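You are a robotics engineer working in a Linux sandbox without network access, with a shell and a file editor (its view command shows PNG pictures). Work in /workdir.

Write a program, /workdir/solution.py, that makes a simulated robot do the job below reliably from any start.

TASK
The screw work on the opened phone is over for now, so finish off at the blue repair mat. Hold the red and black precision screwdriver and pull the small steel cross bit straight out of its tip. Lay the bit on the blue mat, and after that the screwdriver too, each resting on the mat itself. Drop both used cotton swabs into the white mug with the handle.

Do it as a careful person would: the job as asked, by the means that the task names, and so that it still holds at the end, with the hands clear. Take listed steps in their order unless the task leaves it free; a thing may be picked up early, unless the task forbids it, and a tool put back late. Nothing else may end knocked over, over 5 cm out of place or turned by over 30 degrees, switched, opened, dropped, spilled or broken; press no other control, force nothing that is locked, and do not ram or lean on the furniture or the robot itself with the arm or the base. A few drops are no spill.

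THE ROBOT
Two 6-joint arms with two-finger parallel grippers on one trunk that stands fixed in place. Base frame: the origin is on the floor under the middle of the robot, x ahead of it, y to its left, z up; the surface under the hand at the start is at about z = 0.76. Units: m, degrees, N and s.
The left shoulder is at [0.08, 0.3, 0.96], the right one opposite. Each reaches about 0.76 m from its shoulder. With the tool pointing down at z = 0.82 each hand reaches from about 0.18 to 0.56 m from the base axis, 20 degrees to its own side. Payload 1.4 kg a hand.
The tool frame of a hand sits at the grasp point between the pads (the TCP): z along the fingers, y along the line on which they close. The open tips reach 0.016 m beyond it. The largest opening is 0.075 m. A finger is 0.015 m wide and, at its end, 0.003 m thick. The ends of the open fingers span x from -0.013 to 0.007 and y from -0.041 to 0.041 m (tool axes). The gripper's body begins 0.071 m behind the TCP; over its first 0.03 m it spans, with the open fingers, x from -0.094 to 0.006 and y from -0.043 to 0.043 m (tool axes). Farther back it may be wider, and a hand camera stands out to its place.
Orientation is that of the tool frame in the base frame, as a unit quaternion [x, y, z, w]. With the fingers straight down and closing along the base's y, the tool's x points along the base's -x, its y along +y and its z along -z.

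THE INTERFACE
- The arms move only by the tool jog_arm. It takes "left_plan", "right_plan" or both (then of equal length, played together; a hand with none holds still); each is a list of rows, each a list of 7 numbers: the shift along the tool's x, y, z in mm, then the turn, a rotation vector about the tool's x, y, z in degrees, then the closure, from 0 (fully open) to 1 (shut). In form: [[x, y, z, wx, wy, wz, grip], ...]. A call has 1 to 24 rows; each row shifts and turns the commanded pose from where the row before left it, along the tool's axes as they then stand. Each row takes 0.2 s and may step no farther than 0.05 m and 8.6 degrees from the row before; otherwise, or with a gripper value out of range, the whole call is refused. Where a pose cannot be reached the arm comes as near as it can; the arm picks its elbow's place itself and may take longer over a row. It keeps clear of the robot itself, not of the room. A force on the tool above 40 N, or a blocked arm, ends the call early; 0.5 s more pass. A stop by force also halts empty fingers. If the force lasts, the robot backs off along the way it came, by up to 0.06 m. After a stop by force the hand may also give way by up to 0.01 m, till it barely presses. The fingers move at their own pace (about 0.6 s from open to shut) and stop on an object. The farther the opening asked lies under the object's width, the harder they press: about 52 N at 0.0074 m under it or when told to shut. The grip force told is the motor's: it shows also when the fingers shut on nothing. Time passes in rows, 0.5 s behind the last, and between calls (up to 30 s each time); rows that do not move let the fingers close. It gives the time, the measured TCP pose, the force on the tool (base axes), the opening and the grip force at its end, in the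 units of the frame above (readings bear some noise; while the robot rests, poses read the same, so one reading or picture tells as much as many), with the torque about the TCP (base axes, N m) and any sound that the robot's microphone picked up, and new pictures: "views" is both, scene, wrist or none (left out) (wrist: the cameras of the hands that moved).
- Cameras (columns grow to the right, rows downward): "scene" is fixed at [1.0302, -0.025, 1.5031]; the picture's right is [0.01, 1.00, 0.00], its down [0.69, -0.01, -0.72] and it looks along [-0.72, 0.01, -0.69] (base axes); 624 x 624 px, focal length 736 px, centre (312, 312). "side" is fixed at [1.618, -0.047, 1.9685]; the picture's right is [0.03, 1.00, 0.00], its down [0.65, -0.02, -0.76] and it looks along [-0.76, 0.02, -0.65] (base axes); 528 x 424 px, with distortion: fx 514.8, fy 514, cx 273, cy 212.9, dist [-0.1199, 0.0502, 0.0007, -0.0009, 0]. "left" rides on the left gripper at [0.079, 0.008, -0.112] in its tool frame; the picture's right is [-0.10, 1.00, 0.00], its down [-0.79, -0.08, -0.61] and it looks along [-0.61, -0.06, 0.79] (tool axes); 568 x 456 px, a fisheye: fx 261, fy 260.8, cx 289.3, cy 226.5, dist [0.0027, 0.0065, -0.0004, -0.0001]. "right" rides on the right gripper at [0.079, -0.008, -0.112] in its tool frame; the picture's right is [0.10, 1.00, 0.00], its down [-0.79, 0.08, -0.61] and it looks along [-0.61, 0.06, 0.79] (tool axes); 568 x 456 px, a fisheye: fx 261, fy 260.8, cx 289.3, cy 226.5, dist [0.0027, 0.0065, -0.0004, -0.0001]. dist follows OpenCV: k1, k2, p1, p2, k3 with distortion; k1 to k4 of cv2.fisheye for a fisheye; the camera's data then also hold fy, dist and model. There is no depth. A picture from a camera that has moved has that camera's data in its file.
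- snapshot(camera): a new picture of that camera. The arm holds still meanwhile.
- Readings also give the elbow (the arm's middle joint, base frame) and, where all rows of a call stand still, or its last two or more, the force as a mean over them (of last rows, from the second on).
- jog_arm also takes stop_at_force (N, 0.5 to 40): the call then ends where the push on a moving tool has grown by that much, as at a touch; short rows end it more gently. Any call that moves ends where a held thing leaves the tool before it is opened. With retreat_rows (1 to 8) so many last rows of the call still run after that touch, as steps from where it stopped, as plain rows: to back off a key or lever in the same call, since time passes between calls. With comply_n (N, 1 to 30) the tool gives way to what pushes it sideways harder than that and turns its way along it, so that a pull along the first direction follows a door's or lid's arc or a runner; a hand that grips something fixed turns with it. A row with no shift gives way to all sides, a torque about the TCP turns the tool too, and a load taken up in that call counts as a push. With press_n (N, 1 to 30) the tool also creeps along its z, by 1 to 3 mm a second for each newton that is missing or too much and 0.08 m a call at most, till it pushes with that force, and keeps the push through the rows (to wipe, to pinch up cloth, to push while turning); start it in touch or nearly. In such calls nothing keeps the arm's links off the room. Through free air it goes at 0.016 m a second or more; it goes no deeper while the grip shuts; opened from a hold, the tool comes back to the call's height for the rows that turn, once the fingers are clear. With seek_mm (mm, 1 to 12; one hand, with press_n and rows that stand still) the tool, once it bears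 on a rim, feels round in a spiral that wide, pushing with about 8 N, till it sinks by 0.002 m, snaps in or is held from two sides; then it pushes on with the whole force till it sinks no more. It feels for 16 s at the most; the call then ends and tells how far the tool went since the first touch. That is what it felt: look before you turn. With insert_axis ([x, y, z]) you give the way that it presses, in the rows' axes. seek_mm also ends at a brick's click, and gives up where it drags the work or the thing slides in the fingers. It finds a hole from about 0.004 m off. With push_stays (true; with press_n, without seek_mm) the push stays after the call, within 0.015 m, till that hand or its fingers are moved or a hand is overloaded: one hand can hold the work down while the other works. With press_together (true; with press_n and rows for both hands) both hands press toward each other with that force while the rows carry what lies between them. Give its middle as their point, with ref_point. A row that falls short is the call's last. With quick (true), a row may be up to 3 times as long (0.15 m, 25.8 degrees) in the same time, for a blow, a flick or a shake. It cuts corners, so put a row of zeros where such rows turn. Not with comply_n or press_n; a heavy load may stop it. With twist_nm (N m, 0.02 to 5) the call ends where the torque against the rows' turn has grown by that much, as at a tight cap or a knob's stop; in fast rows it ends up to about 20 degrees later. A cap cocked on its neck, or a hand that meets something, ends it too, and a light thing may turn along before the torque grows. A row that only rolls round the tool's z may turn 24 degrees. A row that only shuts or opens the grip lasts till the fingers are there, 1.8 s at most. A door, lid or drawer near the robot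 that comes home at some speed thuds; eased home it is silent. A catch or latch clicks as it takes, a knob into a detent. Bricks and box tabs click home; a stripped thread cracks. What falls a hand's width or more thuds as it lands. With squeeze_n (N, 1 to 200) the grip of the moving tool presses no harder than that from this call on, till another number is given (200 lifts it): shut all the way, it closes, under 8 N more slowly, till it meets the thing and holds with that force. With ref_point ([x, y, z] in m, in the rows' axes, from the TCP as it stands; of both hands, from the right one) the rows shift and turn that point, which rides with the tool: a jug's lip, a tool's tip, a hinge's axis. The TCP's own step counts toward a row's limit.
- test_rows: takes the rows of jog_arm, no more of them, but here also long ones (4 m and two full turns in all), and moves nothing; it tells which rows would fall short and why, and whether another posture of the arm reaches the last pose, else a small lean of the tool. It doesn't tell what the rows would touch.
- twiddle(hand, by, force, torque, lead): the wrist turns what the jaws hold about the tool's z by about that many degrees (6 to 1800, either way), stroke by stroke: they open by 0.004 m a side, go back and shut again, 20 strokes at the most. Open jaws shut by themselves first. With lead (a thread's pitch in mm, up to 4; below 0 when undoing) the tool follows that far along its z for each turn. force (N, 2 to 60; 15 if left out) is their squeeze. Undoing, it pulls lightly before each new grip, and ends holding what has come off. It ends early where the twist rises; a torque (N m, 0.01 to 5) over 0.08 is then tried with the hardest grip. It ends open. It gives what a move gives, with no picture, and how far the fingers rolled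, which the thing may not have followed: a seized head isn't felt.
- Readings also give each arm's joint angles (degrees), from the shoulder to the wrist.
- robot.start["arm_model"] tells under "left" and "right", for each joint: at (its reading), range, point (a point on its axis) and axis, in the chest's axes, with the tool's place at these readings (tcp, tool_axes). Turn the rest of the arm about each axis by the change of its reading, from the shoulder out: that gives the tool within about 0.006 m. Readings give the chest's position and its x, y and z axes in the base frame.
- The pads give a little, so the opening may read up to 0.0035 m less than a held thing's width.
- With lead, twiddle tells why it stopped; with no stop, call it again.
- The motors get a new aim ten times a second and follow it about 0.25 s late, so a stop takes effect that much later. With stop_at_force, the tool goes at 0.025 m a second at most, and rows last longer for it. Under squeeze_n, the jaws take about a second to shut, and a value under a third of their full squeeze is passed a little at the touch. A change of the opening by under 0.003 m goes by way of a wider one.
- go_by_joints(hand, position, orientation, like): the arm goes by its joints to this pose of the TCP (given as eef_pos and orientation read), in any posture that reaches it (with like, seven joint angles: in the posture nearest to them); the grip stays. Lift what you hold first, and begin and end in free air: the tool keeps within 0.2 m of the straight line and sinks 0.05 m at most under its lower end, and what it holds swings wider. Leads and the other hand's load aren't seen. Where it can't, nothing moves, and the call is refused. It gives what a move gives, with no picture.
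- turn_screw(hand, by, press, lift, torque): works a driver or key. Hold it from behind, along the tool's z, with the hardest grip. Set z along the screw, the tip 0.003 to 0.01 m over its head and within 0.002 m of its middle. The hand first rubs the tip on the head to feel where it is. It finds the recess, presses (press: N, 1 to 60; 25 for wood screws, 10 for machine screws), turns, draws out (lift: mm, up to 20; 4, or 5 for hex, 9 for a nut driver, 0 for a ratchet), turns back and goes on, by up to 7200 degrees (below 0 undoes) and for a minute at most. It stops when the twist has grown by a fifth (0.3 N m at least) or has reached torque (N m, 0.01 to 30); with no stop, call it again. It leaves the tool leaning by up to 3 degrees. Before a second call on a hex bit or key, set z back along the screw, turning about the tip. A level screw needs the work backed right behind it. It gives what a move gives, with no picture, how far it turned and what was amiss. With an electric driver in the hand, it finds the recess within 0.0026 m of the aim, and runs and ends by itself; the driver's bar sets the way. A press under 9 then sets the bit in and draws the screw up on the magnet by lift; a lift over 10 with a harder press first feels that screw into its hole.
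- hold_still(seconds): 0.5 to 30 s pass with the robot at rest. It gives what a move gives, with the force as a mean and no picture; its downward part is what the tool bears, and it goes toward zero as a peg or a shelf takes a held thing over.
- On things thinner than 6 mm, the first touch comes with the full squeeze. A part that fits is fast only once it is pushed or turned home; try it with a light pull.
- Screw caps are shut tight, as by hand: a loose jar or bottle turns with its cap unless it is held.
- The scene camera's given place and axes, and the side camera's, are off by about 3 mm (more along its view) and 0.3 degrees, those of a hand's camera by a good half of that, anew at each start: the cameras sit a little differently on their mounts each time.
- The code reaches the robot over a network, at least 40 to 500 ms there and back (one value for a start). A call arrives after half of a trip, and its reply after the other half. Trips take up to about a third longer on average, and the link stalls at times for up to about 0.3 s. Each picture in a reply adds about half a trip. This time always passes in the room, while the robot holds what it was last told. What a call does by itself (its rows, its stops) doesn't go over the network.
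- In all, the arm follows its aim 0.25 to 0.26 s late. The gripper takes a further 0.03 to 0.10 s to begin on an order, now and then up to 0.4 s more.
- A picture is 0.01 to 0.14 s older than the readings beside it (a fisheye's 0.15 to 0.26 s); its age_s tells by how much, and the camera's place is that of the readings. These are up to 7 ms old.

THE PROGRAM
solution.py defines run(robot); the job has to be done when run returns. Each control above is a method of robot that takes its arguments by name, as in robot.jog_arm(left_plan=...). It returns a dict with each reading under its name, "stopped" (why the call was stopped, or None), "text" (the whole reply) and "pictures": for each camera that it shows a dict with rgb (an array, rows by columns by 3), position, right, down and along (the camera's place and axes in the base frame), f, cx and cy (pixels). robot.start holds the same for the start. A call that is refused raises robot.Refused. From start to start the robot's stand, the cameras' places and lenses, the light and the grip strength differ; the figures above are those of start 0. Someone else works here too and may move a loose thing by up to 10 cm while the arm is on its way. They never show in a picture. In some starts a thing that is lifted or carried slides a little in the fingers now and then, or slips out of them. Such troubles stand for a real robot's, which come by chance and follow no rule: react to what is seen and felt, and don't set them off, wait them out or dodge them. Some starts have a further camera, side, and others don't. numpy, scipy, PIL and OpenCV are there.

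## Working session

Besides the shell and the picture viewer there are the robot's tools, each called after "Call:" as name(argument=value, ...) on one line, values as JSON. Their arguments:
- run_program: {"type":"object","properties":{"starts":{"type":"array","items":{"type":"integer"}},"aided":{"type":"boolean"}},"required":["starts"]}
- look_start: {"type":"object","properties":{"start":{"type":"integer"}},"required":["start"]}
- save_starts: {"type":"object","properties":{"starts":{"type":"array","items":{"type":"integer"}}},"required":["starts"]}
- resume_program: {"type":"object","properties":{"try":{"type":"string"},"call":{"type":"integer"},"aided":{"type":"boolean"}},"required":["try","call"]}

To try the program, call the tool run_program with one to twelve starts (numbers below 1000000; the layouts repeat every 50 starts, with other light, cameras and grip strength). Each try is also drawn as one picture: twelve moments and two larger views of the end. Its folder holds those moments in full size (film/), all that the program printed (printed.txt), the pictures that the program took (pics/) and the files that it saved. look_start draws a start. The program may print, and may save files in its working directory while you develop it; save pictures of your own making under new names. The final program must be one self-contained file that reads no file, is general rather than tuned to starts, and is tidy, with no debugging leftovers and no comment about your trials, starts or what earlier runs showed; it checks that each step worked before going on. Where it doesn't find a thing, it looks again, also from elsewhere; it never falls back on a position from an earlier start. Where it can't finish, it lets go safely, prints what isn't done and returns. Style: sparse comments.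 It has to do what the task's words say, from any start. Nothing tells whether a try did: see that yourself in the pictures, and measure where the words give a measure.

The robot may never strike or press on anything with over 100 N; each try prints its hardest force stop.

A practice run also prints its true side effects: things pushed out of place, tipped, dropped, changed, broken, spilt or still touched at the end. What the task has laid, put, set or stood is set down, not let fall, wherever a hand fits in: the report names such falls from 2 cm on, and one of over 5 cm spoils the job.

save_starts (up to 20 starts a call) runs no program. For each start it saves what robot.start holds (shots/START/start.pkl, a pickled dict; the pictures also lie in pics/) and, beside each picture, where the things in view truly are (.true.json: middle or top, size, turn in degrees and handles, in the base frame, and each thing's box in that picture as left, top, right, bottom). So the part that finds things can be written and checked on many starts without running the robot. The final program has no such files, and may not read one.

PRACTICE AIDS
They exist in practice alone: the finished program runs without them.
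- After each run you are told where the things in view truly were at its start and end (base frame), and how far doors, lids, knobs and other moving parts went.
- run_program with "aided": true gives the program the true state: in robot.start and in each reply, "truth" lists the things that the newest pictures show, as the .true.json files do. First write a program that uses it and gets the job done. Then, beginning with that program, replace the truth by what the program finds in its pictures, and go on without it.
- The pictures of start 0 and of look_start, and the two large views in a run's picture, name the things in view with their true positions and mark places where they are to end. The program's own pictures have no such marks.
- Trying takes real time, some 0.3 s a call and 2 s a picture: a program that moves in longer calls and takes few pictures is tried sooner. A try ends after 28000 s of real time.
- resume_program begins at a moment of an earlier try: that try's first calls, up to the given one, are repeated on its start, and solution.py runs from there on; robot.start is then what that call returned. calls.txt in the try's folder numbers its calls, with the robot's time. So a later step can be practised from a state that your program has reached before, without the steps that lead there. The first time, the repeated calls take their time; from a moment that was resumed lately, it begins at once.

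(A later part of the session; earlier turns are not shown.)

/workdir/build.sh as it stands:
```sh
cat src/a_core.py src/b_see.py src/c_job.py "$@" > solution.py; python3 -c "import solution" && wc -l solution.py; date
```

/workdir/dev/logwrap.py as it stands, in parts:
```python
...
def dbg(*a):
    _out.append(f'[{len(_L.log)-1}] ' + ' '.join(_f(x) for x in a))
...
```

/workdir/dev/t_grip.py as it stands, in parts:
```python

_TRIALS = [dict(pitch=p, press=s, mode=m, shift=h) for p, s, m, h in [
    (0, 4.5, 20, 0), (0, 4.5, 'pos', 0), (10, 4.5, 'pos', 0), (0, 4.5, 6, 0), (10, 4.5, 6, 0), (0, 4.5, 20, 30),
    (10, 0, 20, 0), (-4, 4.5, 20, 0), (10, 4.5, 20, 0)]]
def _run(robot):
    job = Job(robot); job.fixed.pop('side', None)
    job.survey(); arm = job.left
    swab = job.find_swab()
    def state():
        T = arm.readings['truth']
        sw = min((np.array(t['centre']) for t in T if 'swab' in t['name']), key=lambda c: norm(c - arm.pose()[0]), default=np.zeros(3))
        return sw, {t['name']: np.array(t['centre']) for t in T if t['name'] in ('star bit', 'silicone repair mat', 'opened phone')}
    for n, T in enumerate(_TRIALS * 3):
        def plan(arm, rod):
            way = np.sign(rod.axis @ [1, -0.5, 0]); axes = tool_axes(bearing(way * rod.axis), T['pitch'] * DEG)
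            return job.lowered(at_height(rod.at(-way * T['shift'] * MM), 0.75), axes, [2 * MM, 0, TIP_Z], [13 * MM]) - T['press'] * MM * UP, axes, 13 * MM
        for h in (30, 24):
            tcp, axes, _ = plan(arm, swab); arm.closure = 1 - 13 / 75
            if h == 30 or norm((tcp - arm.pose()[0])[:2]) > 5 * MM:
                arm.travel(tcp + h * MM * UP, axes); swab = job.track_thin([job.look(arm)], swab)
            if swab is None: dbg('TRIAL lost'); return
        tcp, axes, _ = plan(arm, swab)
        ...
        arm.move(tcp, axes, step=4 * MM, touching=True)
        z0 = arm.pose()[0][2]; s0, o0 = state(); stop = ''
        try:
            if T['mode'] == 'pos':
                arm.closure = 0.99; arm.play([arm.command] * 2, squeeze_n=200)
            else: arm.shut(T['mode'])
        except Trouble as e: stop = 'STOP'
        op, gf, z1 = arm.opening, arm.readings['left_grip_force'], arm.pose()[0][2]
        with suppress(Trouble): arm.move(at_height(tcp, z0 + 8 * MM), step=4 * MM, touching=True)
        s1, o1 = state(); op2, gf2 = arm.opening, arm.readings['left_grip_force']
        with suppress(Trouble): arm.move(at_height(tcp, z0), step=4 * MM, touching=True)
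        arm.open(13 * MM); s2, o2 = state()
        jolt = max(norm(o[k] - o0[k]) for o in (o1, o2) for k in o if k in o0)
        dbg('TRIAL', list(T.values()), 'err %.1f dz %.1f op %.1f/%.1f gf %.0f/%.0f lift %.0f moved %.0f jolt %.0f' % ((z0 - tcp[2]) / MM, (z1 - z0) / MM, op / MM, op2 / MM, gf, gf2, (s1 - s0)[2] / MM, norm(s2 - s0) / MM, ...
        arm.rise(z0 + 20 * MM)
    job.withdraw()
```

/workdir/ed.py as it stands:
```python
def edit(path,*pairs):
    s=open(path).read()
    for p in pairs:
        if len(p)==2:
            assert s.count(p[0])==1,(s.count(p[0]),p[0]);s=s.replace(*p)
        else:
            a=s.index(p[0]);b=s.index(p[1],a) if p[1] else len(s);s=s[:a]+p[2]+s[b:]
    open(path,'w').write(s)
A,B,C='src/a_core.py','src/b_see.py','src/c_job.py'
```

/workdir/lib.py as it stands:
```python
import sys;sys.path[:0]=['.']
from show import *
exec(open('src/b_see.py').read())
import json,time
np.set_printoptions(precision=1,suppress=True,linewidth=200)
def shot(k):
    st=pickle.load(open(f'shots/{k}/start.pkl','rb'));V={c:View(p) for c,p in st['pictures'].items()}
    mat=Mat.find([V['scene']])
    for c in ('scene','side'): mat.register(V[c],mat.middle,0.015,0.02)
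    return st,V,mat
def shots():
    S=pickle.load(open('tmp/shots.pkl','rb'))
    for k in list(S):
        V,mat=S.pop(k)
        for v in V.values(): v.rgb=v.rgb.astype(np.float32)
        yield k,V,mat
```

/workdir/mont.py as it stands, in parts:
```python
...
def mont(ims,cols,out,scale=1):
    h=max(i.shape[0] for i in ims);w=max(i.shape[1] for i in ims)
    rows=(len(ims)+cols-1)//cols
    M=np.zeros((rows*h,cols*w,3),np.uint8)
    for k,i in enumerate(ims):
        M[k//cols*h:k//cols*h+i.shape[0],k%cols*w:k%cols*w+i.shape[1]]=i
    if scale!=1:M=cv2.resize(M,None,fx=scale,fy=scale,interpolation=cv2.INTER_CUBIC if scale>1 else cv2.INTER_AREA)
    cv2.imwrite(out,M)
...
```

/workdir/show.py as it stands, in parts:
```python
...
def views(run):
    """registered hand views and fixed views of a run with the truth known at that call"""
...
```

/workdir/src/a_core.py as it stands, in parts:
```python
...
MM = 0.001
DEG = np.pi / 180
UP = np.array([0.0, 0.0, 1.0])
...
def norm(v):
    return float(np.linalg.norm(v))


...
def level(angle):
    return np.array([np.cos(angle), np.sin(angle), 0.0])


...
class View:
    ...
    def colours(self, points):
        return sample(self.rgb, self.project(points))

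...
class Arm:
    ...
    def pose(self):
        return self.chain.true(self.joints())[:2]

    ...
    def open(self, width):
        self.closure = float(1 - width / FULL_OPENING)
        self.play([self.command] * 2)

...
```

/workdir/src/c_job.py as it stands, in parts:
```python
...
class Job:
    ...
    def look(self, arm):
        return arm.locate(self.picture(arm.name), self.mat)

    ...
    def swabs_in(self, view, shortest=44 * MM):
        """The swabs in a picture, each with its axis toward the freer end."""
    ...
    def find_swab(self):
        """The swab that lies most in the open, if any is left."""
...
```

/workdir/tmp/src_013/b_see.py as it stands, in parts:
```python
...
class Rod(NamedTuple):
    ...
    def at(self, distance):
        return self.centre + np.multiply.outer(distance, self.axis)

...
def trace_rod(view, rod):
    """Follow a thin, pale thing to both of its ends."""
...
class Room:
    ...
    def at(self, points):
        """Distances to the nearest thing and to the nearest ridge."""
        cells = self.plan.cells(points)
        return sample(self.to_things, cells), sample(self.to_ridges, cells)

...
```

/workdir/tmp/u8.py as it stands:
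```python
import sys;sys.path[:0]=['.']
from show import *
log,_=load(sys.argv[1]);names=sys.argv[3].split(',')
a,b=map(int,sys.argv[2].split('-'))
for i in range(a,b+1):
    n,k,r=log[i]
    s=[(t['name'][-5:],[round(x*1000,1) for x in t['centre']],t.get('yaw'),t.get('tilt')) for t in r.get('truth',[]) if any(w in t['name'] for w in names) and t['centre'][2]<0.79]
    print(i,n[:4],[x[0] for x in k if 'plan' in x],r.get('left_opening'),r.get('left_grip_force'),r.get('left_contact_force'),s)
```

```bash
cd /workdir && grep TRIAL runs/018_*/dbg.txt | sed -E 's/runs.018_start([0-9]+).dbg.txt:\[[0-9]+\] TRIAL (\[[^]]*\])/\2 \1/' | sort
```

```text
[-4, 4.5, 20, 0] 41 err 11.2 dz -2.0 op 0.0/0.0 gf 40/40 lift 0 moved 0 jolt 0 
[-4, 4.5, 20, 0] 41 err 6.7 dz -0.3 op 1.0/1.0 gf 32/32 lift 8 moved 1 jolt 0 
[-4, 4.5, 20, 0] 41 err 6.7 dz -0.5 op 0.9/0.9 gf 50/49 lift 6 moved 1 jolt 0 
[-4, 4.5, 20, 0] 44 err 6.7 dz -0.1 op 0.8/0.8 gf 47/46 lift 4 moved 1 jolt 0 
[-4, 4.5, 20, 0] 44 err 7.1 dz 0.1 op 0.8/0.8 gf 55/55 lift 7 moved 1 jolt 0 
[-4, 4.5, 20, 0] 44 err 8.1 dz 0.1 op 1.3/1.3 gf 21/21 lift 9 moved 3 jolt 0 
[-4, 4.5, 20, 0] 47 err 7.7 dz 0.3 op 0.9/0.9 gf 46/46 lift 7 moved 3 jolt 0 
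[-4, 4.5, 20, 0] 47 err 7.9 dz 0.0 op 0.9/0.9 gf 45/46 lift 9 moved 2 jolt 0 
[-4, 4.5, 20, 0] 47 err 8.5 dz -0.4 op 1.2/1.2 gf 28/28 lift 5 moved 1 jolt 0 
[0, 4.5, 'pos', 0] 41 err 6.3 dz -0.0 op 0.9/0.9 gf 52/52 lift 8 moved 2 jolt 0 
[0, 4.5, 'pos', 0] 41 err 6.3 dz 0.3 op 0.9/0.9 gf 52/52 lift 8 moved 1 jolt 0 
[0, 4.5, 'pos', 0] 41 err 6.6 dz -0.1 op 0.9/0.9 gf 52/52 lift 9 moved 0 jolt 0 
[0, 4.5, 'pos', 0] 44 err 6.9 dz -0.0 op 0.8/0.8 gf 56/55 lift 5 moved 1 jolt 0 
[0, 4.5, 'pos', 0] 44 err 7.0 dz -0.4 op 0.8/0.8 gf 55/55 lift 9 moved 0 jolt 0 
[0, 4.5, 'pos', 0] 44 err 7.7 dz 0.0 op 0.8/0.8 gf 55/55 lift 6 moved 1 jolt 0 
[0, 4.5, 'pos', 0] 47 err 7.9 dz 0.2 op 0.9/0.9 gf 52/52 lift 4 moved 3 jolt 0 
[0, 4.5, 'pos', 0] 47 err 8.2 dz -0.1 op 0.9/0.6 gf 53/52 lift 8 moved 2 jolt 0 
[0, 4.5, 'pos', 0] 47 err 8.3 dz -0.5 op 0.9/0.9 gf 52/52 lift 8 moved 2 jolt 0 
[0, 4.5, 20, 0] 41 err 6.6 dz -0.1 op 1.0/1.0 gf 44/45 lift 8 moved 1 jolt 0 
[0, 4.5, 20, 0] 41 err 6.7 dz 0.0 op 0.9/0.9 gf 48/48 lift 8 moved 1 jolt 0 
[0, 4.5, 20, 0] 41 err 6.8 dz -0.2 op 0.8/0.8 gf 52/52 lift 6 moved 1 jolt 0 
[0, 4.5, 20, 0] 44 err 6.4 dz -0.4 op 0.8/0.8 gf 55/55 lift 9 moved 1 jolt 0 
[0, 4.5, 20, 0] 44 err 7.4 dz -0.3 op 0.8/0.8 gf 49/50 lift 8 moved 1 jolt 0 
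[0, 4.5, 20, 0] 44 err 8.0 dz -0.2 op 0.8/0.8 gf 50/50 lift 9 moved 2 jolt 0 
[0, 4.5, 20, 0] 47 err 7.8 dz -0.1 op 0.9/0.9 gf 52/52 lift 6 moved 2 jolt 0 
[0, 4.5, 20, 0] 47 err 7.8 dz 0.0 op 0.9/0.9 gf 49/48 lift 8 moved 1 jolt 0 
[0, 4.5, 20, 0] 47 err 8.4 dz 0.1 op 0.9/0.9 gf 52/52 lift 8 moved 1 jolt 0 
[0, 4.5, 20, 30] 41 err 6.5 dz -0.2 op 3.6/3.6 gf 21/21 lift 11 moved 2 jolt 0 
[0, 4.5, 20, 30] 41 err 6.8 dz -0.2 op 3.6/3.6 gf 19/19 lift 8 moved 2 jolt 0 
[0, 4.5, 20, 30] 41 err 7.0 dz -0.2 op 3.6/3.6 gf 22/23 lift 8 moved 2 jolt 0 
[0, 4.5, 20, 30] 44 err 6.2 dz -0.0 op 3.2/3.2 gf 24/23 lift 10 moved 2 jolt 0 
[0, 4.5, 20, 30] 44 err 6.7 dz 0.0 op 3.6/3.6 gf 24/24 lift 5 moved 1 jolt 0 
[0, 4.5, 20, 30] 44 err 6.9 dz -0.1 op 3.6/3.6 gf 24/24 lift 8 moved 0 jolt 0 
[0, 4.5, 20, 30] 47 err 7.7 dz -0.0 op 3.2/3.2 gf 22/22 lift 0 moved 0 jolt 0 
[0, 4.5, 20, 30] 47 err 7.8 dz 0.4 op 3.5/3.5 gf 23/22 lift 7 moved 1 jolt 0 
[0, 4.5, 20, 30] 47 err 8.2 dz -0.1 op 3.2/3.2 gf 23/22 lift 11 moved 4 jolt 0 
[0, 4.5, 6, 0] 41 err 6.5 dz -0.1 op 0.8/0.8 gf 52/53 lift 8 moved 1 jolt 0 
[0, 4.5, 6, 0] 41 err 6.8 dz -0.2 op 1.6/1.6 gf 10/10 lift 8 moved 1 jolt 0 
[0, 4.5, 6, 0] 41 err 6.9 dz -0.3 op 1.7/1.8 gf 7/8 lift 13 moved 3 jolt 0 
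[0, 4.5, 6, 0] 44 err 6.8 dz 0.1 op 0.8/0.8 gf 55/55 lift 9 moved 2 jolt 0 
[0, 4.5, 6, 0] 44 err 7.0 dz 0.1 op 0.8/0.8 gf 51/51 lift 7 moved 1 jolt 0 
[0, 4.5, 6, 0] 44 err 7.4 dz -0.5 op 0.8/0.8 gf 54/53 lift 5 moved 2 jolt 0 
[0, 4.5, 6, 0] 47 err 8.0 dz -0.1 op 1.2/1.4 gf 8/9 lift 8 moved 1 jolt 0 
[0, 4.5, 6, 0] 47 err 8.1 dz 0.2 op 0.9/0.9 gf 52/52 lift 10 moved 3 jolt 0 
[0, 4.5, 6, 0] 47 err 8.4 dz 0.2 op 0.9/0.9 gf 52/52 lift 10 moved 2 jolt 0 
[10, 0, 20, 0] 41 err 2.9 dz -0.5 op 0.6/0.8 gf 52/52 lift 7 moved 1 jolt 0 
[10, 0, 20, 0] 41 err 5.6 dz 1.2 op 0.0/0.0 gf 37/37 lift 0 moved 1 jolt 0 
[10, 0, 20, 0] 41 err 7.2 dz -1.9 op 0.0/0.0 gf 40/40 lift 0 moved 0 jolt 0 
[10, 0, 20, 0] 44 err 2.5 dz 5.5 op 0.0/0.0 gf 28/28 lift 0 moved 1 jolt 0 
[10, 0, 20, 0] 44 err 2.8 dz 0.0 op 0.8/0.8 gf 55/55 lift 6 moved 3 jolt 0 
[10, 0, 20, 0] 44 err 3.0 dz -0.1 op 0.6/0.8 gf 55/55 lift 8 moved 3 jolt 0 
[10, 0, 20, 0] 47 err 3.5 dz 0.9 op 0.9/0.9 gf 34/33 lift 7 moved 3 jolt 0 
[10, 0, 20, 0] 47 err 3.8 dz -0.3 op 0.9/0.9 gf 42/42 lift 9 moved 2 jolt 0 
[10, 0, 20, 0] 47 err 3.9 dz -0.2 op 0.9/0.9 gf 52/52 lift 9 moved 1 jolt 0 
[10, 4.5, 'pos', 0] 41 err 6.5 dz 1.3 op 0.5/0.8 gf 52/52 lift 9 moved 1 jolt 1 
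[10, 4.5, 'pos', 0] 41 err 7.0 dz 0.1 op 0.8/0.8 gf 53/52 lift 11 moved 0 jolt 0 
[10, 4.5, 'pos', 0] 41 err 7.3 dz 0.1 op 0.8/0.8 gf 52/52 lift 11 moved 2 jolt 0 
[10, 4.5, 'pos', 0] 44 err 6.8 dz -0.1 op 0.8/0.8 gf 55/54 lift 11 moved 4 jolt 0 
[10, 4.5, 'pos', 0] 44 err 6.8 dz 0.2 op 0.8/0.8 gf 55/55 lift 10 moved 3 jolt 0 
[10, 4.5, 'pos', 0] 44 err 6.8 dz 1.6 op 0.6/0.8 gf 56/55 lift 5 moved 3 jolt 0 
[10, 4.5, 'pos', 0] 47 err 7.7 dz 0.0 op 0.9/0.9 gf 52/52 lift 8 moved 1 jolt 0 
[10, 4.5, 'pos', 0] 47 err 8.1 dz 0.3 op 0.6/0.6 gf 52/52 lift 7 moved 2 jolt 0 
[10, 4.5, 'pos', 0] 47 err 8.2 dz 0.0 op 0.6/0.9 gf 52/52 lift 7 moved 2 jolt 0 
[10, 4.5, 20, 0] 41 err 6.8 dz 0.0 op 1.0/1.0 gf 19/19 lift 11 moved 4 jolt 2 
[10, 4.5, 20, 0] 41 err 6.8 dz 0.3 op 0.8/0.8 gf 52/52 lift 6 moved 2 jolt 0 
[10, 4.5, 20, 0] 41 err 7.0 dz -0.4 op 1.0/1.0 gf 43/43 lift 9 moved 3 jolt 0 
[10, 4.5, 20, 0] 44 err 6.4 dz 0.2 op 0.8/0.8 gf 51/50 lift 8 moved 1 jolt 0 
[10, 4.5, 20, 0] 44 err 6.9 dz -0.0 op 0.8/0.8 gf 42/42 lift 10 moved 2 jolt 0 
[10, 4.5, 20, 0] 44 err 7.3 dz -0.4 op 0.8/0.8 gf 49/49 lift 8 moved 1 jolt 0 
[10, 4.5, 20, 0] 47 err 7.8 dz 0.1 op 0.9/0.9 gf 44/44 lift 9 moved 3 jolt 0 
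[10, 4.5, 20, 0] 47 err 7.9 dz 0.0 op 0.9/0.9 gf 52/52 lift 8 moved 1 jolt 0 
[10, 4.5, 20, 0] 47 err 8.5 dz 2.0 op 1.7/0.6 gf 4/52 lift 6 moved 1 jolt 0 STOP
[10, 4.5, 6, 0] 41 err 6.8 dz 0.1 op 0.9/0.8 gf 39/39 lift 6 moved 0 jolt 0 
[10, 4.5, 6, 0] 41 err 6.9 dz 0.1 op 0.8/0.6 gf 51/51 lift 8 moved 0 jolt 0 
[10, 4.5, 6, 0] 41 err 7.0 dz -0.3 op 1.4/1.4 gf 10/10 lift 10 moved 1 jolt 0 
[10, 4.5, 6, 0] 44 err 6.5 dz 0.4 op 0.8/0.8 gf 54/54 lift 9 moved 1 jolt 0 
[10, 4.5, 6, 0] 44 err 6.9 dz 0.4 op 1.5/1.5 gf 8/9 lift 11 moved 3 jolt 0 
[10, 4.5, 6, 0] 44 err 7.5 dz 0.1 op 0.8/0.8 gf 55/55 lift 8 moved 1 jolt 0 
[10, 4.5, 6, 0] 47 err 8.0 dz 0.2 op 0.9/0.9 gf 52/52 lift 9 moved 1 jolt 0 
[10, 4.5, 6, 0] 47 err 8.2 dz -0.0 op 1.4/1.4 gf 10/10 lift 9 moved 1 jolt 0 
[10, 4.5, 6, 0] 47 err 8.3 dz -0.1 op 1.4/1.7 gf 8/8 lift 7 moved 2 jolt 0 
```

```bash
cd /workdir && grep -B8 -E "TRIAL.*op 0.0" runs/018_start41/dbg.txt | grep -v look | cut -c1-130 | grep -v "SHUT"; python3 - <<'EOF'
import re,glob,numpy as np
for f in sorted(glob.glob('/workdir/runs/018_*/dbg.txt')):
    L=open(f).read().split('\n');E=[]
    for i,l in enumerate(L):
        if 'settle' in l:
            e=np.array(re.findall(r'\(([^)]*)\)',L[i+1])[1].split(),float);h=np.radians(-68)
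            E.append((e[0]*np.cos(h)+e[1]*np.sin(h),-e[0]*np.sin(h)+e[1]*np.cos(h)))
    print(f[-15:],'lateral',np.array(E)[:,1].round(1).tolist())
EOF
```

```text
[162] TRACK_THIN Rod((27.5 5.0 5.0) h-68 s0 L72)
[163] move left (27.2 5.8 28.4) err (-0.3 1.3 0.2) F3 q [ 31  46  84  40  84 -39] t 262.7
[163] settle left (-1.2 -0.2 0.5) -> (-1.2 -0.2 0.5) 0
[164] move left (27.2 5.8 19.4) err (0.9 0.5 5.6) F9 q [ 31  46  84  39  84 -39] t 264.8
[166] move left (27.2 5.8 33.0) err (0.2 0.6 -0.4) F2 q [ 31  45  84  40  84 -38] t 267.8
[167] move left (27.2 5.8 25.0) err (-0.0 0.5 0.7) F4 q [ 31  46  85  39  84 -38] t 269.6
[168] TRIAL [10, 0, 20, 0] err 5.6 dz 1.2 op 0.0/0.0 gf 37/37 lift 0 moved 1 jolt 0 
--
[248] TRACK_THIN Rod((19.2 8.1 5.0) h-59 s0 L72)
[249] move left (18.8 8.8 28.4) err (-0.1 -0.1 1.2) F10 q [ 31  44  86  38  85 -30] t 396.6
[249] settle left (0.2 0.1 1.1) -> (0.2 0.1 1.1) 0
[250] move left (18.8 8.8 19.4) err (2.6 -1.8 7.2) F2 q [ 31  45  87  37  85 -30] t 398.6
[252] move left (18.8 8.8 34.7) err (-1.2 -0.2 -0.3) F4 q [ 31  43  87  38  85 -30] t 402
[253] move left (18.8 8.8 26.7) err (0.4 -1.0 1.4) F5 q [ 31  44  87  37  85 -30] t 403.8
[254] TRIAL [10, 0, 20, 0] err 7.2 dz -1.9 op 0.0/0.0 gf 40/40 lift 0 moved 0 jolt 0 
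--
[257] TRACK_THIN Rod((19.0 8.6 5.0) h-59 s0 L72)
[258] move left (20.6 5.9 23.6) err (-0.5 -0.2 3.2) F8 q [ 34  58  63  61  91 -28] t 411
[264] settle left (-0.3 0.6 3.2) -> (0.8 0.3 3.3) 6
[265] move left (20.6 5.9 14.6) err (0.1 -1.0 11.2) F5 q [ 34  58  64  60  91 -27] t 420.4
[267] move left (20.6 5.9 33.8) err (-0.3 -0.4 -1.2) F5 q [ 34  58  63  61  92 -27] t 423.8
[268] move left (20.6 5.9 25.8) err (-0.9 -0.2 1.0) F1 q [ 34  59  62  61  91 -27] t 425.7
[269] TRIAL [-4, 4.5, 20, 0] err 11.2 dz -2.0 op 0.0/0.0 gf 40/40 lift 0 moved 0 jolt 0 
start41/dbg.txt lateral [0.0, -0.3, 0.3, 1.0, -0.8, 0.5, -0.2, 1.0, 0.9, 0.6, -0.1, 0.6, 0.1, 1.3, 0.2, 1.0, 1.5, -0.4, 0.6, 0.2, 0.2, 0.3, 0.4, -0.3, 1.7, -0.3, 0.9]
start44/dbg.txt lateral [-0.5, -0.8, 0.1, -1.4, 0.3, -0.4, -0.5, -0.4, -0.4, -0.4, 0.8, -0.5, -0.7, 0.1, 0.1, 0.5, 1.1, 1.3, 0.3, -0.1, 1.1, 1.0, 1.1, 1.6, 1.1, 1.1, -1.4]
start47/dbg.txt lateral [0.6, -0.6, -0.3, 1.0, -0.2, 0.6, 2.1, -0.3, -0.1, -1.3, 0.4, 1.2, 0.8, -0.6, 0.1, 0.9, 1.0, -1.0, 0.5, 1.8, 1.4, 1.1, 0.5, 0.7, 0.9, 0.3, -0.6]
```

```bash
cd /workdir && python3 - <<'EOF'
from ed import *
edit('dev/t_grip.py',
("_TRIALS =","def _run",'''_TRIALS = [dict(pitch=p, press=s, mode=m, shift=h, which=w) for p, s, m, h, w in 
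    [(0, 4.5, 20, 0, 'B'), (0, 7, 20, 0, 'B')] * 6 + [(15, 6, 20, 0, 'A'), (15, 6, 20, 30, 'A'), (30, 6, 20, 0, 'A'), (30, 6, 20, 30, 'A'), (15, 6, 20, -30, 'A')] * 4]
'''),
("    swab = job.find_swab()\n","    job.find_swab(); both = sorted(job.swabs_in(job.look(arm)), key=lambda r: r.length); which = None\n"),
("    for n, T in enumerate(_TRIALS * 3):\n","    for n, T in enumerate(_TRIALS):\n        if which != T['which']: which = T['which']; swab = both[which == 'A']\n"),
("z0 + 8 * MM","z0 + (8 if which == 'A' else 3) * MM"))
EOF
sh build.sh dev/logwrap.py dev/t_grip.py
```

```text
1475 solution.py
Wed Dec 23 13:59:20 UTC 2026
```

Call:
run_program(starts=[43,44,47], aided=true)

```text
start 43: the program ran to its end; ended at 557 s after 355 calls; force stops 0; side effects: none; picture: runs/019_start43/film.png
truly, at the start (base frame, m): precision screwdriver middle [0.277, -0.166, 0.772], turned 10.0 degrees; silicone repair mat middle [0.418, 0.078, 0.763], turned -90.0 degrees; used cotton swab middle [0.459, 0.087, 0.765], turned -69.0 degrees; mug middle [0.658, 0.054, 0.808], turned -90.0 degrees; used cotton swab middle [0.42, 0.149, 0.765], turned 147.0 degrees; pry pick middle [0.36, 0.398, 0.855], turned -80.0 degrees; wrapper scrap middle [0.439, -0.35, 0.791], turned -131.0 degrees; cracker middle [0.421, -0.365, 0.789], turned -133.0 degrees; cracker middle [0.42, -0.362, 0.784], turned -129.0 degrees; cracker middle [0.42, -0.36, 0.78], turned -131.0 degrees; cracker middle [0.419, -0.357, 0.775], turned -134.0 degrees; foam pad case lid middle [0.378, 0.395, 0.851], turned to -0.0 degrees (shut 0.0, open 170.0); cracker middle [0.419, -0.355, 0.771], turned -131.0 degrees; plastic spacer frame middle [0.395, 0.388, 0.857], turned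 -100.0 degrees; black foam pad middle [0.378, 0.395, 0.837], turned -109.0 degrees; foam pad case middle [0.378, 0.395, 0.84], turned -109.0 degrees
truly, at the end (base frame, m): precision screwdriver middle [0.277, -0.166, 0.772], turned 10.0 degrees; silicone repair mat middle [0.418, 0.078, 0.763], turned -90.0 degrees; used cotton swab middle [0.448, 0.094, 0.765], turned -65.0 degrees; mug middle [0.658, 0.054, 0.808], turned -90.0 degrees; used cotton swab middle [0.448, 0.168, 0.765], turned 86.0 degrees; pry pick middle [0.36, 0.398, 0.855], turned -80.0 degrees; plastic spacer frame middle [0.395, 0.388, 0.857], turned -100.0 degrees; foam pad case lid middle [0.378, 0.395, 0.851], turned to -0.0 degrees (shut 0.0, open 170.0); pry pick case lid middle [0.382, 0.411, 0.873], turned to -0.0 degrees (shut 0.0, open 170.0); pry pick case middle [0.382, 0.411, 0.862], turned -109.0 degrees; black foam pad middle [0.378, 0.395, 0.837], turned -109.0 degrees; foam pad case middle [0.378, 0.395, 0.84], turned -109.0 degrees; wrapper scrap middle [0.439, -0.35, 0.791], turned -131.0 degrees; cracker middle [0.421, -0.365, 0.789], turned -133.0 degrees; cracker middle [0.42, -0.362, 0.784], turned -129.0 degrees; pry pick middle [0.365, 0.437, 0.855], turned 60.0 degrees
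truly, parts that move: foam pad case lid turns from 0 (shut) to 170 (open) degrees: -0 at the start, -0 to -0 on the way, -0 at the end; pry pick case lid turns from 0 (shut) to 170 (open) degrees: -0 at the start, -0 to -0 on the way, -0 at the end; tweezer leaf turns from 3 (shut) to 0 (open) degrees: 3.2 at the start, 3.2 to 3.2 on the way, 3.2 at the end; multimeter box lid turns from 0 (shut) to 150 (open) degrees: -0 at the start, -0 to -0 on the way, -0 at the end

start 44: the program ran to its end; ended at 131 s after 87 calls; force stops 0; side effects: ribbon plug on the floor; back cover was pushed out of place; sensor ribbon was pushed out of place; picture: runs/019_start44/film.png
truly, at the start (base frame, m): precision screwdriver middle [0.277, -0.166, 0.772], turned 10.0 degrees; silicone repair mat middle [0.418, 0.078, 0.763], turned -90.0 degrees; used cotton swab middle [0.459, 0.087, 0.765], turned -69.0 degrees; mug middle [0.658, 0.054, 0.808], turned -90.0 degrees; used cotton swab middle [0.42, 0.149, 0.765], turned 147.0 degrees; pry pick middle [0.36, 0.398, 0.855], turned -80.0 degrees; wrapper scrap middle [0.439, -0.35, 0.791], turned -131.0 degrees; cracker middle [0.421, -0.365, 0.789], turned -133.0 degrees; cracker middle [0.42, -0.362, 0.784], turned -129.0 degrees; cracker middle [0.42, -0.36, 0.78], turned -131.0 degrees; foam pad case lid middle [0.378, 0.395, 0.851], turned to -0.0 degrees (shut 0.0, open 170.0); cracker middle [0.419, -0.357, 0.775], turned -134.0 degrees; plastic spacer frame middle [0.395, 0.388, 0.857], turned -100.0 degrees; cracker middle [0.419, -0.355, 0.771], turned -131.0 degrees; black foam pad middle [0.378, 0.395, 0.837], turned -109.0 degrees; foam pad case middle [0.378, 0.395, 0.84],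 turned -109.0 degrees
truly, at the end (base frame, m): precision screwdriver middle [0.277, -0.166, 0.772], turned 10.0 degrees; silicone repair mat middle [0.418, 0.078, 0.763], turned -90.0 degrees; used cotton swab middle [0.457, 0.084, 0.765], turned -66.0 degrees; mug middle [0.658, 0.054, 0.808], turned -90.0 degrees; used cotton swab middle [0.395, 0.157, 0.8], turned 55.0 degrees; back cover middle [0.342, 0.129, 0.769], turned -37.0 degrees; battery bracket middle [0.381, 0.046, 0.77], turned -63.0 degrees; job slip middle [0.523, 0.185, 0.764], its own corners [[0.503, 0.215, 0.763], [0.502, 0.155, 0.763], [0.542, 0.155, 0.763], [0.543, 0.215, 0.763]], 100% lying open; star bit middle [0.378, 0.23, 0.765], turned 117.0 degrees; flex bracket middle [0.394, 0.015, 0.77], turned -63.0 degrees; sensor ribbon middle [0.322, 0.171, 0.77]; opened phone middle [0.364, 0.011, 0.767], turned -63.0 degrees; board flex cable middle [0.35, 0.006, 0.77], turned -63.0 degrees; phone battery middle [0.353, 0.005, 0.768], turned -63.0 degrees; screen flex cable middle [0.361, -0.013, 0.77], turned -63.0 degrees; scouring pad middle [0.499, 0.295, 0.77]
truly, parts that move: foam pad case lid turns from 0 (shut) to 170 (open) degrees: -0 at the start, -0 to -0 on the way, -0 at the end; pry pick case lid turns from 0 (shut) to 170 (open) degrees: -0 at the start, -0 to -0 on the way, -0 at the end; tweezer leaf turns from 3 (shut) to 0 (open) degrees: 3.2 at the start, 3.2 to 3.2 on the way, 3.2 at the end

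start 47: the program ran to its end; ended at 696 s after 350 calls; force stops 0; side effects: none; picture: runs/019_start47/film.png
truly, at the start (base frame, m): precision screwdriver middle [0.277, -0.166, 0.772], turned 10.0 degrees; silicone repair mat middle [0.418, 0.078, 0.763], turned -90.0 degrees; used cotton swab middle [0.459, 0.087, 0.765], turned -69.0 degrees; mug middle [0.658, 0.054, 0.808], turned -90.0 degrees; used cotton swab middle [0.42, 0.149, 0.765], turned 147.0 degrees; pry pick middle [0.36, 0.398, 0.855], turned -80.0 degrees; wrapper scrap middle [0.439, -0.35, 0.791], turned -131.0 degrees; cracker middle [0.421, -0.365, 0.789], turned -133.0 degrees; cracker middle [0.42, -0.362, 0.784], turned -129.0 degrees; cracker middle [0.42, -0.36, 0.78], turned -131.0 degrees; cracker middle [0.419, -0.357, 0.775], turned -134.0 degrees; foam pad case lid middle [0.378, 0.395, 0.851], turned to -0.0 degrees (shut 0.0, open 170.0); cracker middle [0.419, -0.355, 0.771], turned -131.0 degrees; plastic spacer frame middle [0.395, 0.388, 0.857], turned -100.0 degrees; black foam pad middle [0.378, 0.395, 0.837], turned -109.0 degrees; foam pad case middle [0.378, 0.395, 0.84], turned -109.0 degrees
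truly, at the end (base frame, m): precision screwdriver middle [0.277, -0.166, 0.772], turned 10.0 degrees; silicone repair mat middle [0.418, 0.078, 0.763], turned -90.0 degrees; used cotton swab middle [0.444, 0.097, 0.765], turned -75.0 degrees; mug middle [0.658, 0.054, 0.808], turned -90.0 degrees; used cotton swab middle [0.4, 0.142, 0.765], turned 112.0 degrees; pry pick middle [0.36, 0.398, 0.855], turned -80.0 degrees; plastic spacer frame middle [0.395, 0.388, 0.857], turned -100.0 degrees; foam pad case lid middle [0.378, 0.395, 0.851], turned to -0.0 degrees (shut 0.0, open 170.0); pry pick case lid middle [0.382, 0.411, 0.873], turned to -0.0 degrees (shut 0.0, open 170.0); pry pick case middle [0.382, 0.411, 0.862], turned -109.0 degrees; black foam pad middle [0.378, 0.395, 0.837], turned -109.0 degrees; foam pad case middle [0.378, 0.395, 0.84], turned -109.0 degrees; wrapper scrap middle [0.439, -0.35, 0.791], turned -131.0 degrees; cracker middle [0.421, -0.365, 0.789], turned -133.0 degrees; cracker middle [0.42, -0.362, 0.784], turned -129.0 degrees; pry pick middle [0.365, 0.437, 0.855], turned 60.0 degrees
truly, parts that move: foam pad case lid turns from 0 (shut) to 170 (open) degrees: -0 at the start, -0 to -0 on the way, -0 at the end; pry pick case lid turns from 0 (shut) to 170 (open) degrees: -0 at the start, -0 to -0 on the way, -0 at the end; tweezer leaf turns from 3 (shut) to 0 (open) degrees: 3.2 at the start, 3.2 to 3.2 on the way, 3.2 at the end; multimeter box lid turns from 0 (shut) to 150 (open) degrees: -0 at the start, -0 to -0 on the way, -0 at the end
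```

```bash
cd /workdir && cat > tmp/u10.py <<'EOF'
import re,glob,sys,collections
G=collections.defaultdict(list)
for f in sorted(glob.glob(f'runs/{int(sys.argv[1]):03d}_*/dbg.txt')):
    for l in open(f):
        if 'TRIAL' in l:
            m=re.search(r'TRIAL (\[.*\]) err (\S+) dz (\S+) op (\S+)/(\S+) gf \S+ lift (\S+) moved (\S+) jolt (\S+) ?(\S*)',l)
            if not m: print(f,l);continue
            G[m[1]].append([float(x) for x in m.groups()[1:8]]+[m[9]])
for k,v in G.items():
    print(k,len(v),'empty',sum(x[3]<.35 for x in v),'stops',sum(bool(x[7]) for x in v),'kicks',[x[1] for x in v if abs(x[1])>.6],'jolts',[x[6] for x in v if x[6]],'moved',max(x[5] for x in v),'op',sorted({x[3] for x in v}),'err',[x[0] for x in v][::3])
EOF
python3 tmp/u10.py 19
```

```text
runs/019_start44/dbg.txt [87] TRIAL lost

[0, 4.5, 20, 0, 'B'] 16 empty 0 stops 0 kicks [2.6] jolts [1.0, 37.0, 1.0] moved 12.0 op [0.8, 0.9, 1.1, 1.2, 1.3, 3.5] err [2.1, 2.1, 7.0, 7.7, 7.5, 7.5]
[0, 7, 20, 0, 'B'] 15 empty 0 stops 0 kicks [] jolts [1.0] moved 5.0 op [0.8, 1.1, 1.2, 1.4, 3.5] err [4.0, 4.5, 9.5, 9.8, 9.7]
[15, 6, 20, 0, 'A'] 8 empty 0 stops 0 kicks [] jolts [] moved 4.0 op [0.6, 0.8, 0.9] err [4.7, 4.6, 9.0]
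[15, 6, 20, 30, 'A'] 8 empty 0 stops 0 kicks [] jolts [] moved 74.0 op [3.2, 3.4, 3.5, 3.6] err [5.1, 4.2, 8.9]
[30, 6, 20, 0, 'A'] 8 empty 1 stops 0 kicks [1.1] jolts [] moved 81.0 op [0.0, 0.4, 0.6, 0.8, 0.9] err [5.4, 5.3, 8.7]
[30, 6, 20, 30, 'A'] 8 empty 0 stops 0 kicks [] jolts [] moved 3.0 op [0.9, 3.2, 3.5, 3.6] err [5.2, 5.3, 8.1]
[15, 6, 20, -30, 'A'] 8 empty 1 stops 0 kicks [0.7] jolts [] moved 2.0 op [0.0, 3.5, 3.6] err [3.9, 4.4, 8.5]
```

```bash
cd /workdir && grep TRIAL runs/019_start44/dbg.txt | cut -c1-140; grep -E "TRIAL.*'B'" runs/019_start47/dbg.txt | cut -c1-140;  tail -22 runs/019_start44/dbg.txt | cut -c1-130 | head -18; python3 tmp/u8.py 19:44 68-87 swab,silic,cover | cut -c1-260 | grep -v snap
```

```text
[25] TRIAL [0, 4.5, 20, 0, 'B'] err 7.0 dz -0.0 op 0.8/0.8 gf 53/53 lift 1 moved 1 jolt 1 
[34] TRIAL [0, 7, 20, 0, 'B'] err 9.5 dz -0.1 op 0.8/0.8 gf 50/50 lift 2 moved 3 jolt 1 
[45] TRIAL [0, 4.5, 20, 0, 'B'] err 8.2 dz -0.2 op 0.8/0.8 gf 51/51 lift 0 moved 1 jolt 0 
[54] TRIAL [0, 7, 20, 0, 'B'] err 8.9 dz 0.1 op 0.8/0.8 gf 49/49 lift 4 moved 2 jolt 0 
[66] TRIAL [0, 4.5, 20, 0, 'B'] err 8.1 dz -0.6 op 1.3/1.3 gf 23/22 lift 1 moved 2 jolt 0 
[75] TRIAL [0, 7, 20, 0, 'B'] err 9.5 dz 0.0 op 1.1/1.1 gf 33/33 lift 3 moved 2 jolt 0 
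[84] TRIAL [0, 4.5, 20, 0, 'B'] err 7.7 dz 2.6 op 1.3/1.1 gf 19/19 lift 7 moved 12 jolt 37 
[87] TRIAL lost
[25] TRIAL [0, 4.5, 20, 0, 'B'] err 7.1 dz 0.2 op 0.9/0.9 gf 52/52 lift 0 moved 2 jolt 1 
[34] TRIAL [0, 7, 20, 0, 'B'] err 9.8 dz -0.0 op 1.2/1.2 gf 22/22 lift 2 moved 1 jolt 0 
[43] TRIAL [0, 4.5, 20, 0, 'B'] err 7.4 dz 0.1 op 1.2/1.2 gf 22/21 lift 3 moved 2 jolt 0 
[52] TRIAL [0, 7, 20, 0, 'B'] err 10.2 dz -0.0 op 1.7/1.4 gf 29/27 lift 1 moved 1 jolt 0 
[61] TRIAL [0, 4.5, 20, 0, 'B'] err 7.5 dz 0.6 op 0.9/0.9 gf 34/34 lift 1 moved 1 jolt 0 
[70] TRIAL [0, 7, 20, 0, 'B'] err 9.7 dz -0.0 op 1.2/1.2 gf 22/22 lift 1 moved 1 jolt 0 
[79] TRIAL [0, 4.5, 20, 0, 'B'] err 7.6 dz -0.1 op 1.2/1.2 gf 33/34 lift 3 moved 1 jolt 0 
[88] TRIAL [0, 7, 20, 0, 'B'] err 9.7 dz 0.4 op 1.2/1.2 gf 22/22 lift 2 moved 5 jolt 0 
[97] TRIAL [0, 4.5, 20, 0, 'B'] err 7.1 dz 0.2 op 3.5/3.5 gf 22/23 lift 2 moved 0 jolt 0 
[106] TRIAL [0, 7, 20, 0, 'B'] err 9.9 dz -0.0 op 3.5/3.5 gf 22/23 lift 1 moved 2 jolt 0 
[115] TRIAL [0, 4.5, 20, 0, 'B'] err 7.5 dz -0.0 op 3.5/3.5 gf 22/22 lift 1 moved 1 jolt 0 
[124] TRIAL [0, 7, 20, 0, 'B'] err 9.7 dz 0.1 op 3.5/3.5 gf 22/22 lift 1 moved 1 jolt 0 
[73] move left (17.8 54.1 24.2) err (0.4 -0.1 0.2) F4 q [ 25  51  77  52  88 -10] t 110.9
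[74] move left (17.8 54.1 21.2) err (-0.4 -0.3 0.5) F4 q [ 25  51  78  51  88 -10] t 112.5
[75] TRIAL [0, 7, 20, 0, 'B'] err 9.5 dz 0.0 op 1.1/1.1 gf 33/33 lift 3 moved 2 jolt 0 
[76] move left (17.3 53.8 41.2) err (-1.6 1.1 -2.8) F7 q [ 25  49  77  54  88 -10] t 115.2
[77] move left (17.8 54.1 44.2) err (0.9 -0.9 0.9) F5 q [ 25  49  76  55  87 -10] t 116.8
[78] look left ok jump (0.4 -0.3 0.2) 0.1 mount (0.3 -0.0 0.3) 4
[78] TRACK_THIN Rod((16.9 53.7 5.0) h-38 s0 L52)
[79] move left (18.5 52.5 23.2) err (2.0 -0.7 -0.8) F7 q [ 25  51  77  51  87 -10] t 119.2
[79] settle left (2.0 -0.6 -0.8) -> (2.0 -0.6 -0.8) 0
[80] move left (18.5 52.5 14.2) err (2.3 -0.2 7.7) F2 q [ 25  51  77  51  87 -10] t 121.2
[81] NOTE heard: pop, rip, thud, thud, thud, thud
[81] SHUT left 0.0013 19.1
[82] NOTE heard: thud, thud
[82] move left (18.5 52.5 24.9) err (-0.9 0.5 -0.6) F6 q [ 25  50  79  50  88 -10] t 124.9
[83] move left (18.5 52.5 21.9) err (4.0 -1.1 2.1) F6 q [ 25  50  78  50  88 -10] t 126.5
[84] TRIAL [0, 4.5, 20, 0, 'B'] err 7.7 dz 2.6 op 1.3/1.1 gf 19/19 lift 7 moved 12 jolt 37 
[85] move left (21.2 51.3 41.9) err (-1.0 0.1 -2.6) F5 q [ 25  49  77  53  88 -11] t 129.2
[86] move left (18.5 52.5 41.7) err (0.3 -0.6 0.6) F2 q [ 25  49  76  54  87 -10] t 130.8
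68 jog_ ['l'] 0.0132 0.1 [3.7, -1.7, 0.2] [('r mat', [418.0, 78.0, 763.0], -90.0, 0), (' swab', [458.0, 85.0, 765.0], -67.0, 30), (' swab', [423.0, 143.0, 765.0], 143.0, 30), ('cover', [339.0, 156.0, 770.0], 63.0, 178)]
70 jog_ ['l'] 0.0132 0.0 [6.1, -2.9, 0.0] [('r mat', [418.0, 78.0, 763.0], -90.0, 0), (' swab', [458.0, 85.0, 765.0], -67.0, 30), (' swab', [423.0, 143.0, 765.0], 143.0, 30), ('cover', [339.0, 156.0, 770.0], 63.0, 178)]
71 jog_ ['l'] 0.0132 0.0 [0.5, -0.4, 4.1] [('r mat', [418.0, 78.0, 763.0], -90.0, 0), (' swab', [458.0, 85.0, 765.0], -67.0, 30), (' swab', [423.0, 143.0, 765.0], 143.0, 30), ('cover', [339.0, 156.0, 770.0], 63.0, 178)]
72 jog_ ['l'] 0.0011 33.3 [1.1, -1.2, 3.1] [('r mat', [418.0, 78.0, 763.0], -90.0, 0), (' swab', [458.0, 85.0, 765.0], -67.0, 30), (' swab', [422.0, 142.0, 766.0], 142.0, 29), ('cover', [339.0, 156.0, 770.0], 63.0, 179)]
73 jog_ ['l'] 0.0011 33.1 [3.7, -1.1, -0.2] [('r mat', [418.0, 78.0, 763.0], -90.0, 0), (' swab', [458.0, 85.0, 765.0], -67.0, 30), (' swab', [424.0, 141.0, 768.0], 143.0, 29), ('cover', [341.0, 155.0, 771.0], 62.0, 178)]
74 jog_ ['l'] 0.0011 33.1 [4.0, -2.0, 0.3] [('r mat', [418.0, 78.0, 763.0], -90.0, 0), (' swab', [458.0, 85.0, 765.0], -67.0, 30), (' swab', [423.0, 141.0, 766.0], 143.0, 29), ('cover', [340.0, 156.0, 770.0], 62.0, 179)]
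75 jog_ ['l'] 0.013 0.1 [4.3, -1.2, -0.5] [('r mat', [418.0, 78.0, 763.0], -90.0, 0), (' swab', [458.0, 85.0, 765.0], -67.0, 30), (' swab', [423.0, 141.0, 765.0], 143.0, 29), ('cover', [340.0, 156.0, 769.0], 62.0, 179)]
76 jog_ ['l'] 0.013 0.0 [6.1, -2.9, -0.6] [('r mat', [418.0, 78.0, 763.0], -90.0, 0), (' swab', [458.0, 85.0, 765.0], -67.0, 30), (' swab', [423.0, 141.0, 765.0], 143.0, 29), ('cover', [340.0, 156.0, 769.0], 62.0, 179)]
77 jog_ ['l'] 0.013 0.1 [5.0, -0.9, 0.3] [('r mat', [418.0, 78.0, 763.0], -90.0, 0), (' swab', [458.0, 85.0, 765.0], -67.0, 30), (' swab', [423.0, 141.0, 765.0], 143.0, 29), ('cover', [340.0, 156.0, 769.0], 62.0, 179)]
79 jog_ ['l'] 0.013 0.1 [6.5, -3.1, -0.4] [('r mat', [418.0, 78.0, 763.0], -90.0, 0), (' swab', [458.0, 85.0, 765.0], -67.0, 30), (' swab', [423.0, 141.0, 765.0], 143.0, 29), ('cover', [340.0, 156.0, 769.0], 62.0, 179)]
80 jog_ ['l'] 0.013 0.0 [0.5, -1.0, 1.4] [('r mat', [418.0, 78.0, 763.0], -90.0, 0), (' swab', [458.0, 85.0, 765.0], -67.0, 30), (' swab', [423.0, 141.0, 765.0], 143.0, 29), ('cover', [340.0, 156.0, 769.0], 62.0, 179)]
81 jog_ ['l'] 0.0013 19.1 [-2.9, 2.2, 3.7] [('r mat', [418.0, 78.0, 763.0], -90.0, 0), (' swab', [457.0, 84.0, 765.0], -66.0, 30), (' swab', [427.0, 139.0, 773.0], 142.0, 147)]
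82 jog_ ['l'] 0.0011 18.7 [-5.6, 2.5, 0.4] [('r mat', [418.0, 78.0, 763.0], -90.0, 0), (' swab', [457.0, 84.0, 765.0], -66.0, 30), (' swab', [424.0, 140.0, 772.0], 142.0, 110)]
83 jog_ ['l'] 0.0013 18.9 [-5.1, 2.3, 0.4] [('r mat', [418.0, 78.0, 763.0], -90.0, 0), (' swab', [457.0, 84.0, 765.0], -66.0, 30), (' swab', [429.0, 137.0, 772.0], 142.0, 103)]
84 jog_ ['l'] 0.0132 0.0 [1.2, -1.0, 1.3] [('r mat', [418.0, 78.0, 763.0], -90.0, 0), (' swab', [457.0, 84.0, 765.0], -66.0, 30), (' swab', [431.0, 135.0, 772.0], 145.0, 102)]
85 jog_ ['l'] 0.0132 0.1 [4.8, -1.9, -0.1] [('r mat', [418.0, 78.0, 763.0], -90.0, 0), (' swab', [457.0, 84.0, 765.0], -66.0, 30), ('cover', [342.0, 131.0, 769.0], -36.0, 2)]
86 jog_ ['l'] 0.0132 0.2 [2.3, -0.6, 0.2] [('r mat', [418.0, 78.0, 763.0], -90.0, 0), (' swab', [457.0, 84.0, 765.0], -66.0, 30), ('cover', [342.0, 129.0, 769.0], -37.0, 2)]
```

```bash
cd /workdir && cat > tmp/u11.py <<'EOF'
import sys;sys.path[:0]=['.']
from lib import *
mat,off,V=views('15:44');ims=[]
print([t for t in V[0][3]['used cotton swab']][0], off/MM)
for i,cam,v,T in V:
    if i in(78,80,107,109):
        for t in T['used cotton swab']:
            c=np.array(t['centre'])+off
            if norm((c-v.pose[0])[:2])<.03:
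                ax=level(t['yaw']*DEG);ax*=np.sign(ax[0]);s=np.cross(UP,ax)
                P=c+np.arange(-50,50,.125)[None,:,None]*MM*ax+np.arange(-9,9,.125)[:,None,None]*MM*s
                im=v.colours(P).clip(0,255).astype(np.uint8)[...,::-1].copy()
                for x in range(0,800,80): cv2.line(im,(x,0),(x,12),(0,0,255))
                ims.append(im);tr=trace_rod(v,Rod(c+10*MM*ax,ax));print(i,[(tr.rod.at(k*tr.rod.length/2)-c)@ax/MM for k in(-1,1)])
mont(ims,1,'tmp/a.png',1)
EOF
python3 tmp/u11.py
```

```text
{'name': 'used cotton swab', 'centre': [0.459, 0.087, 0.765], 'size': [0.072, 0.004, 0.005], 'yaw': -69.0, 'tilt': 30, 'foot_top_z': [0.762, 0.768]} [-0.5 -1.   0. ]
78 [np.float64(-36.99973250235683), np.float64(37.999691984712015)]
80 [np.float64(-37.49998527162568), np.float64(21.50000168665199)]
107 [np.float64(-11.499326853908777), np.float64(40.499148761377086)]
109 [np.float64(-11.497346813499327), np.float64(40.49780544276885)]
```

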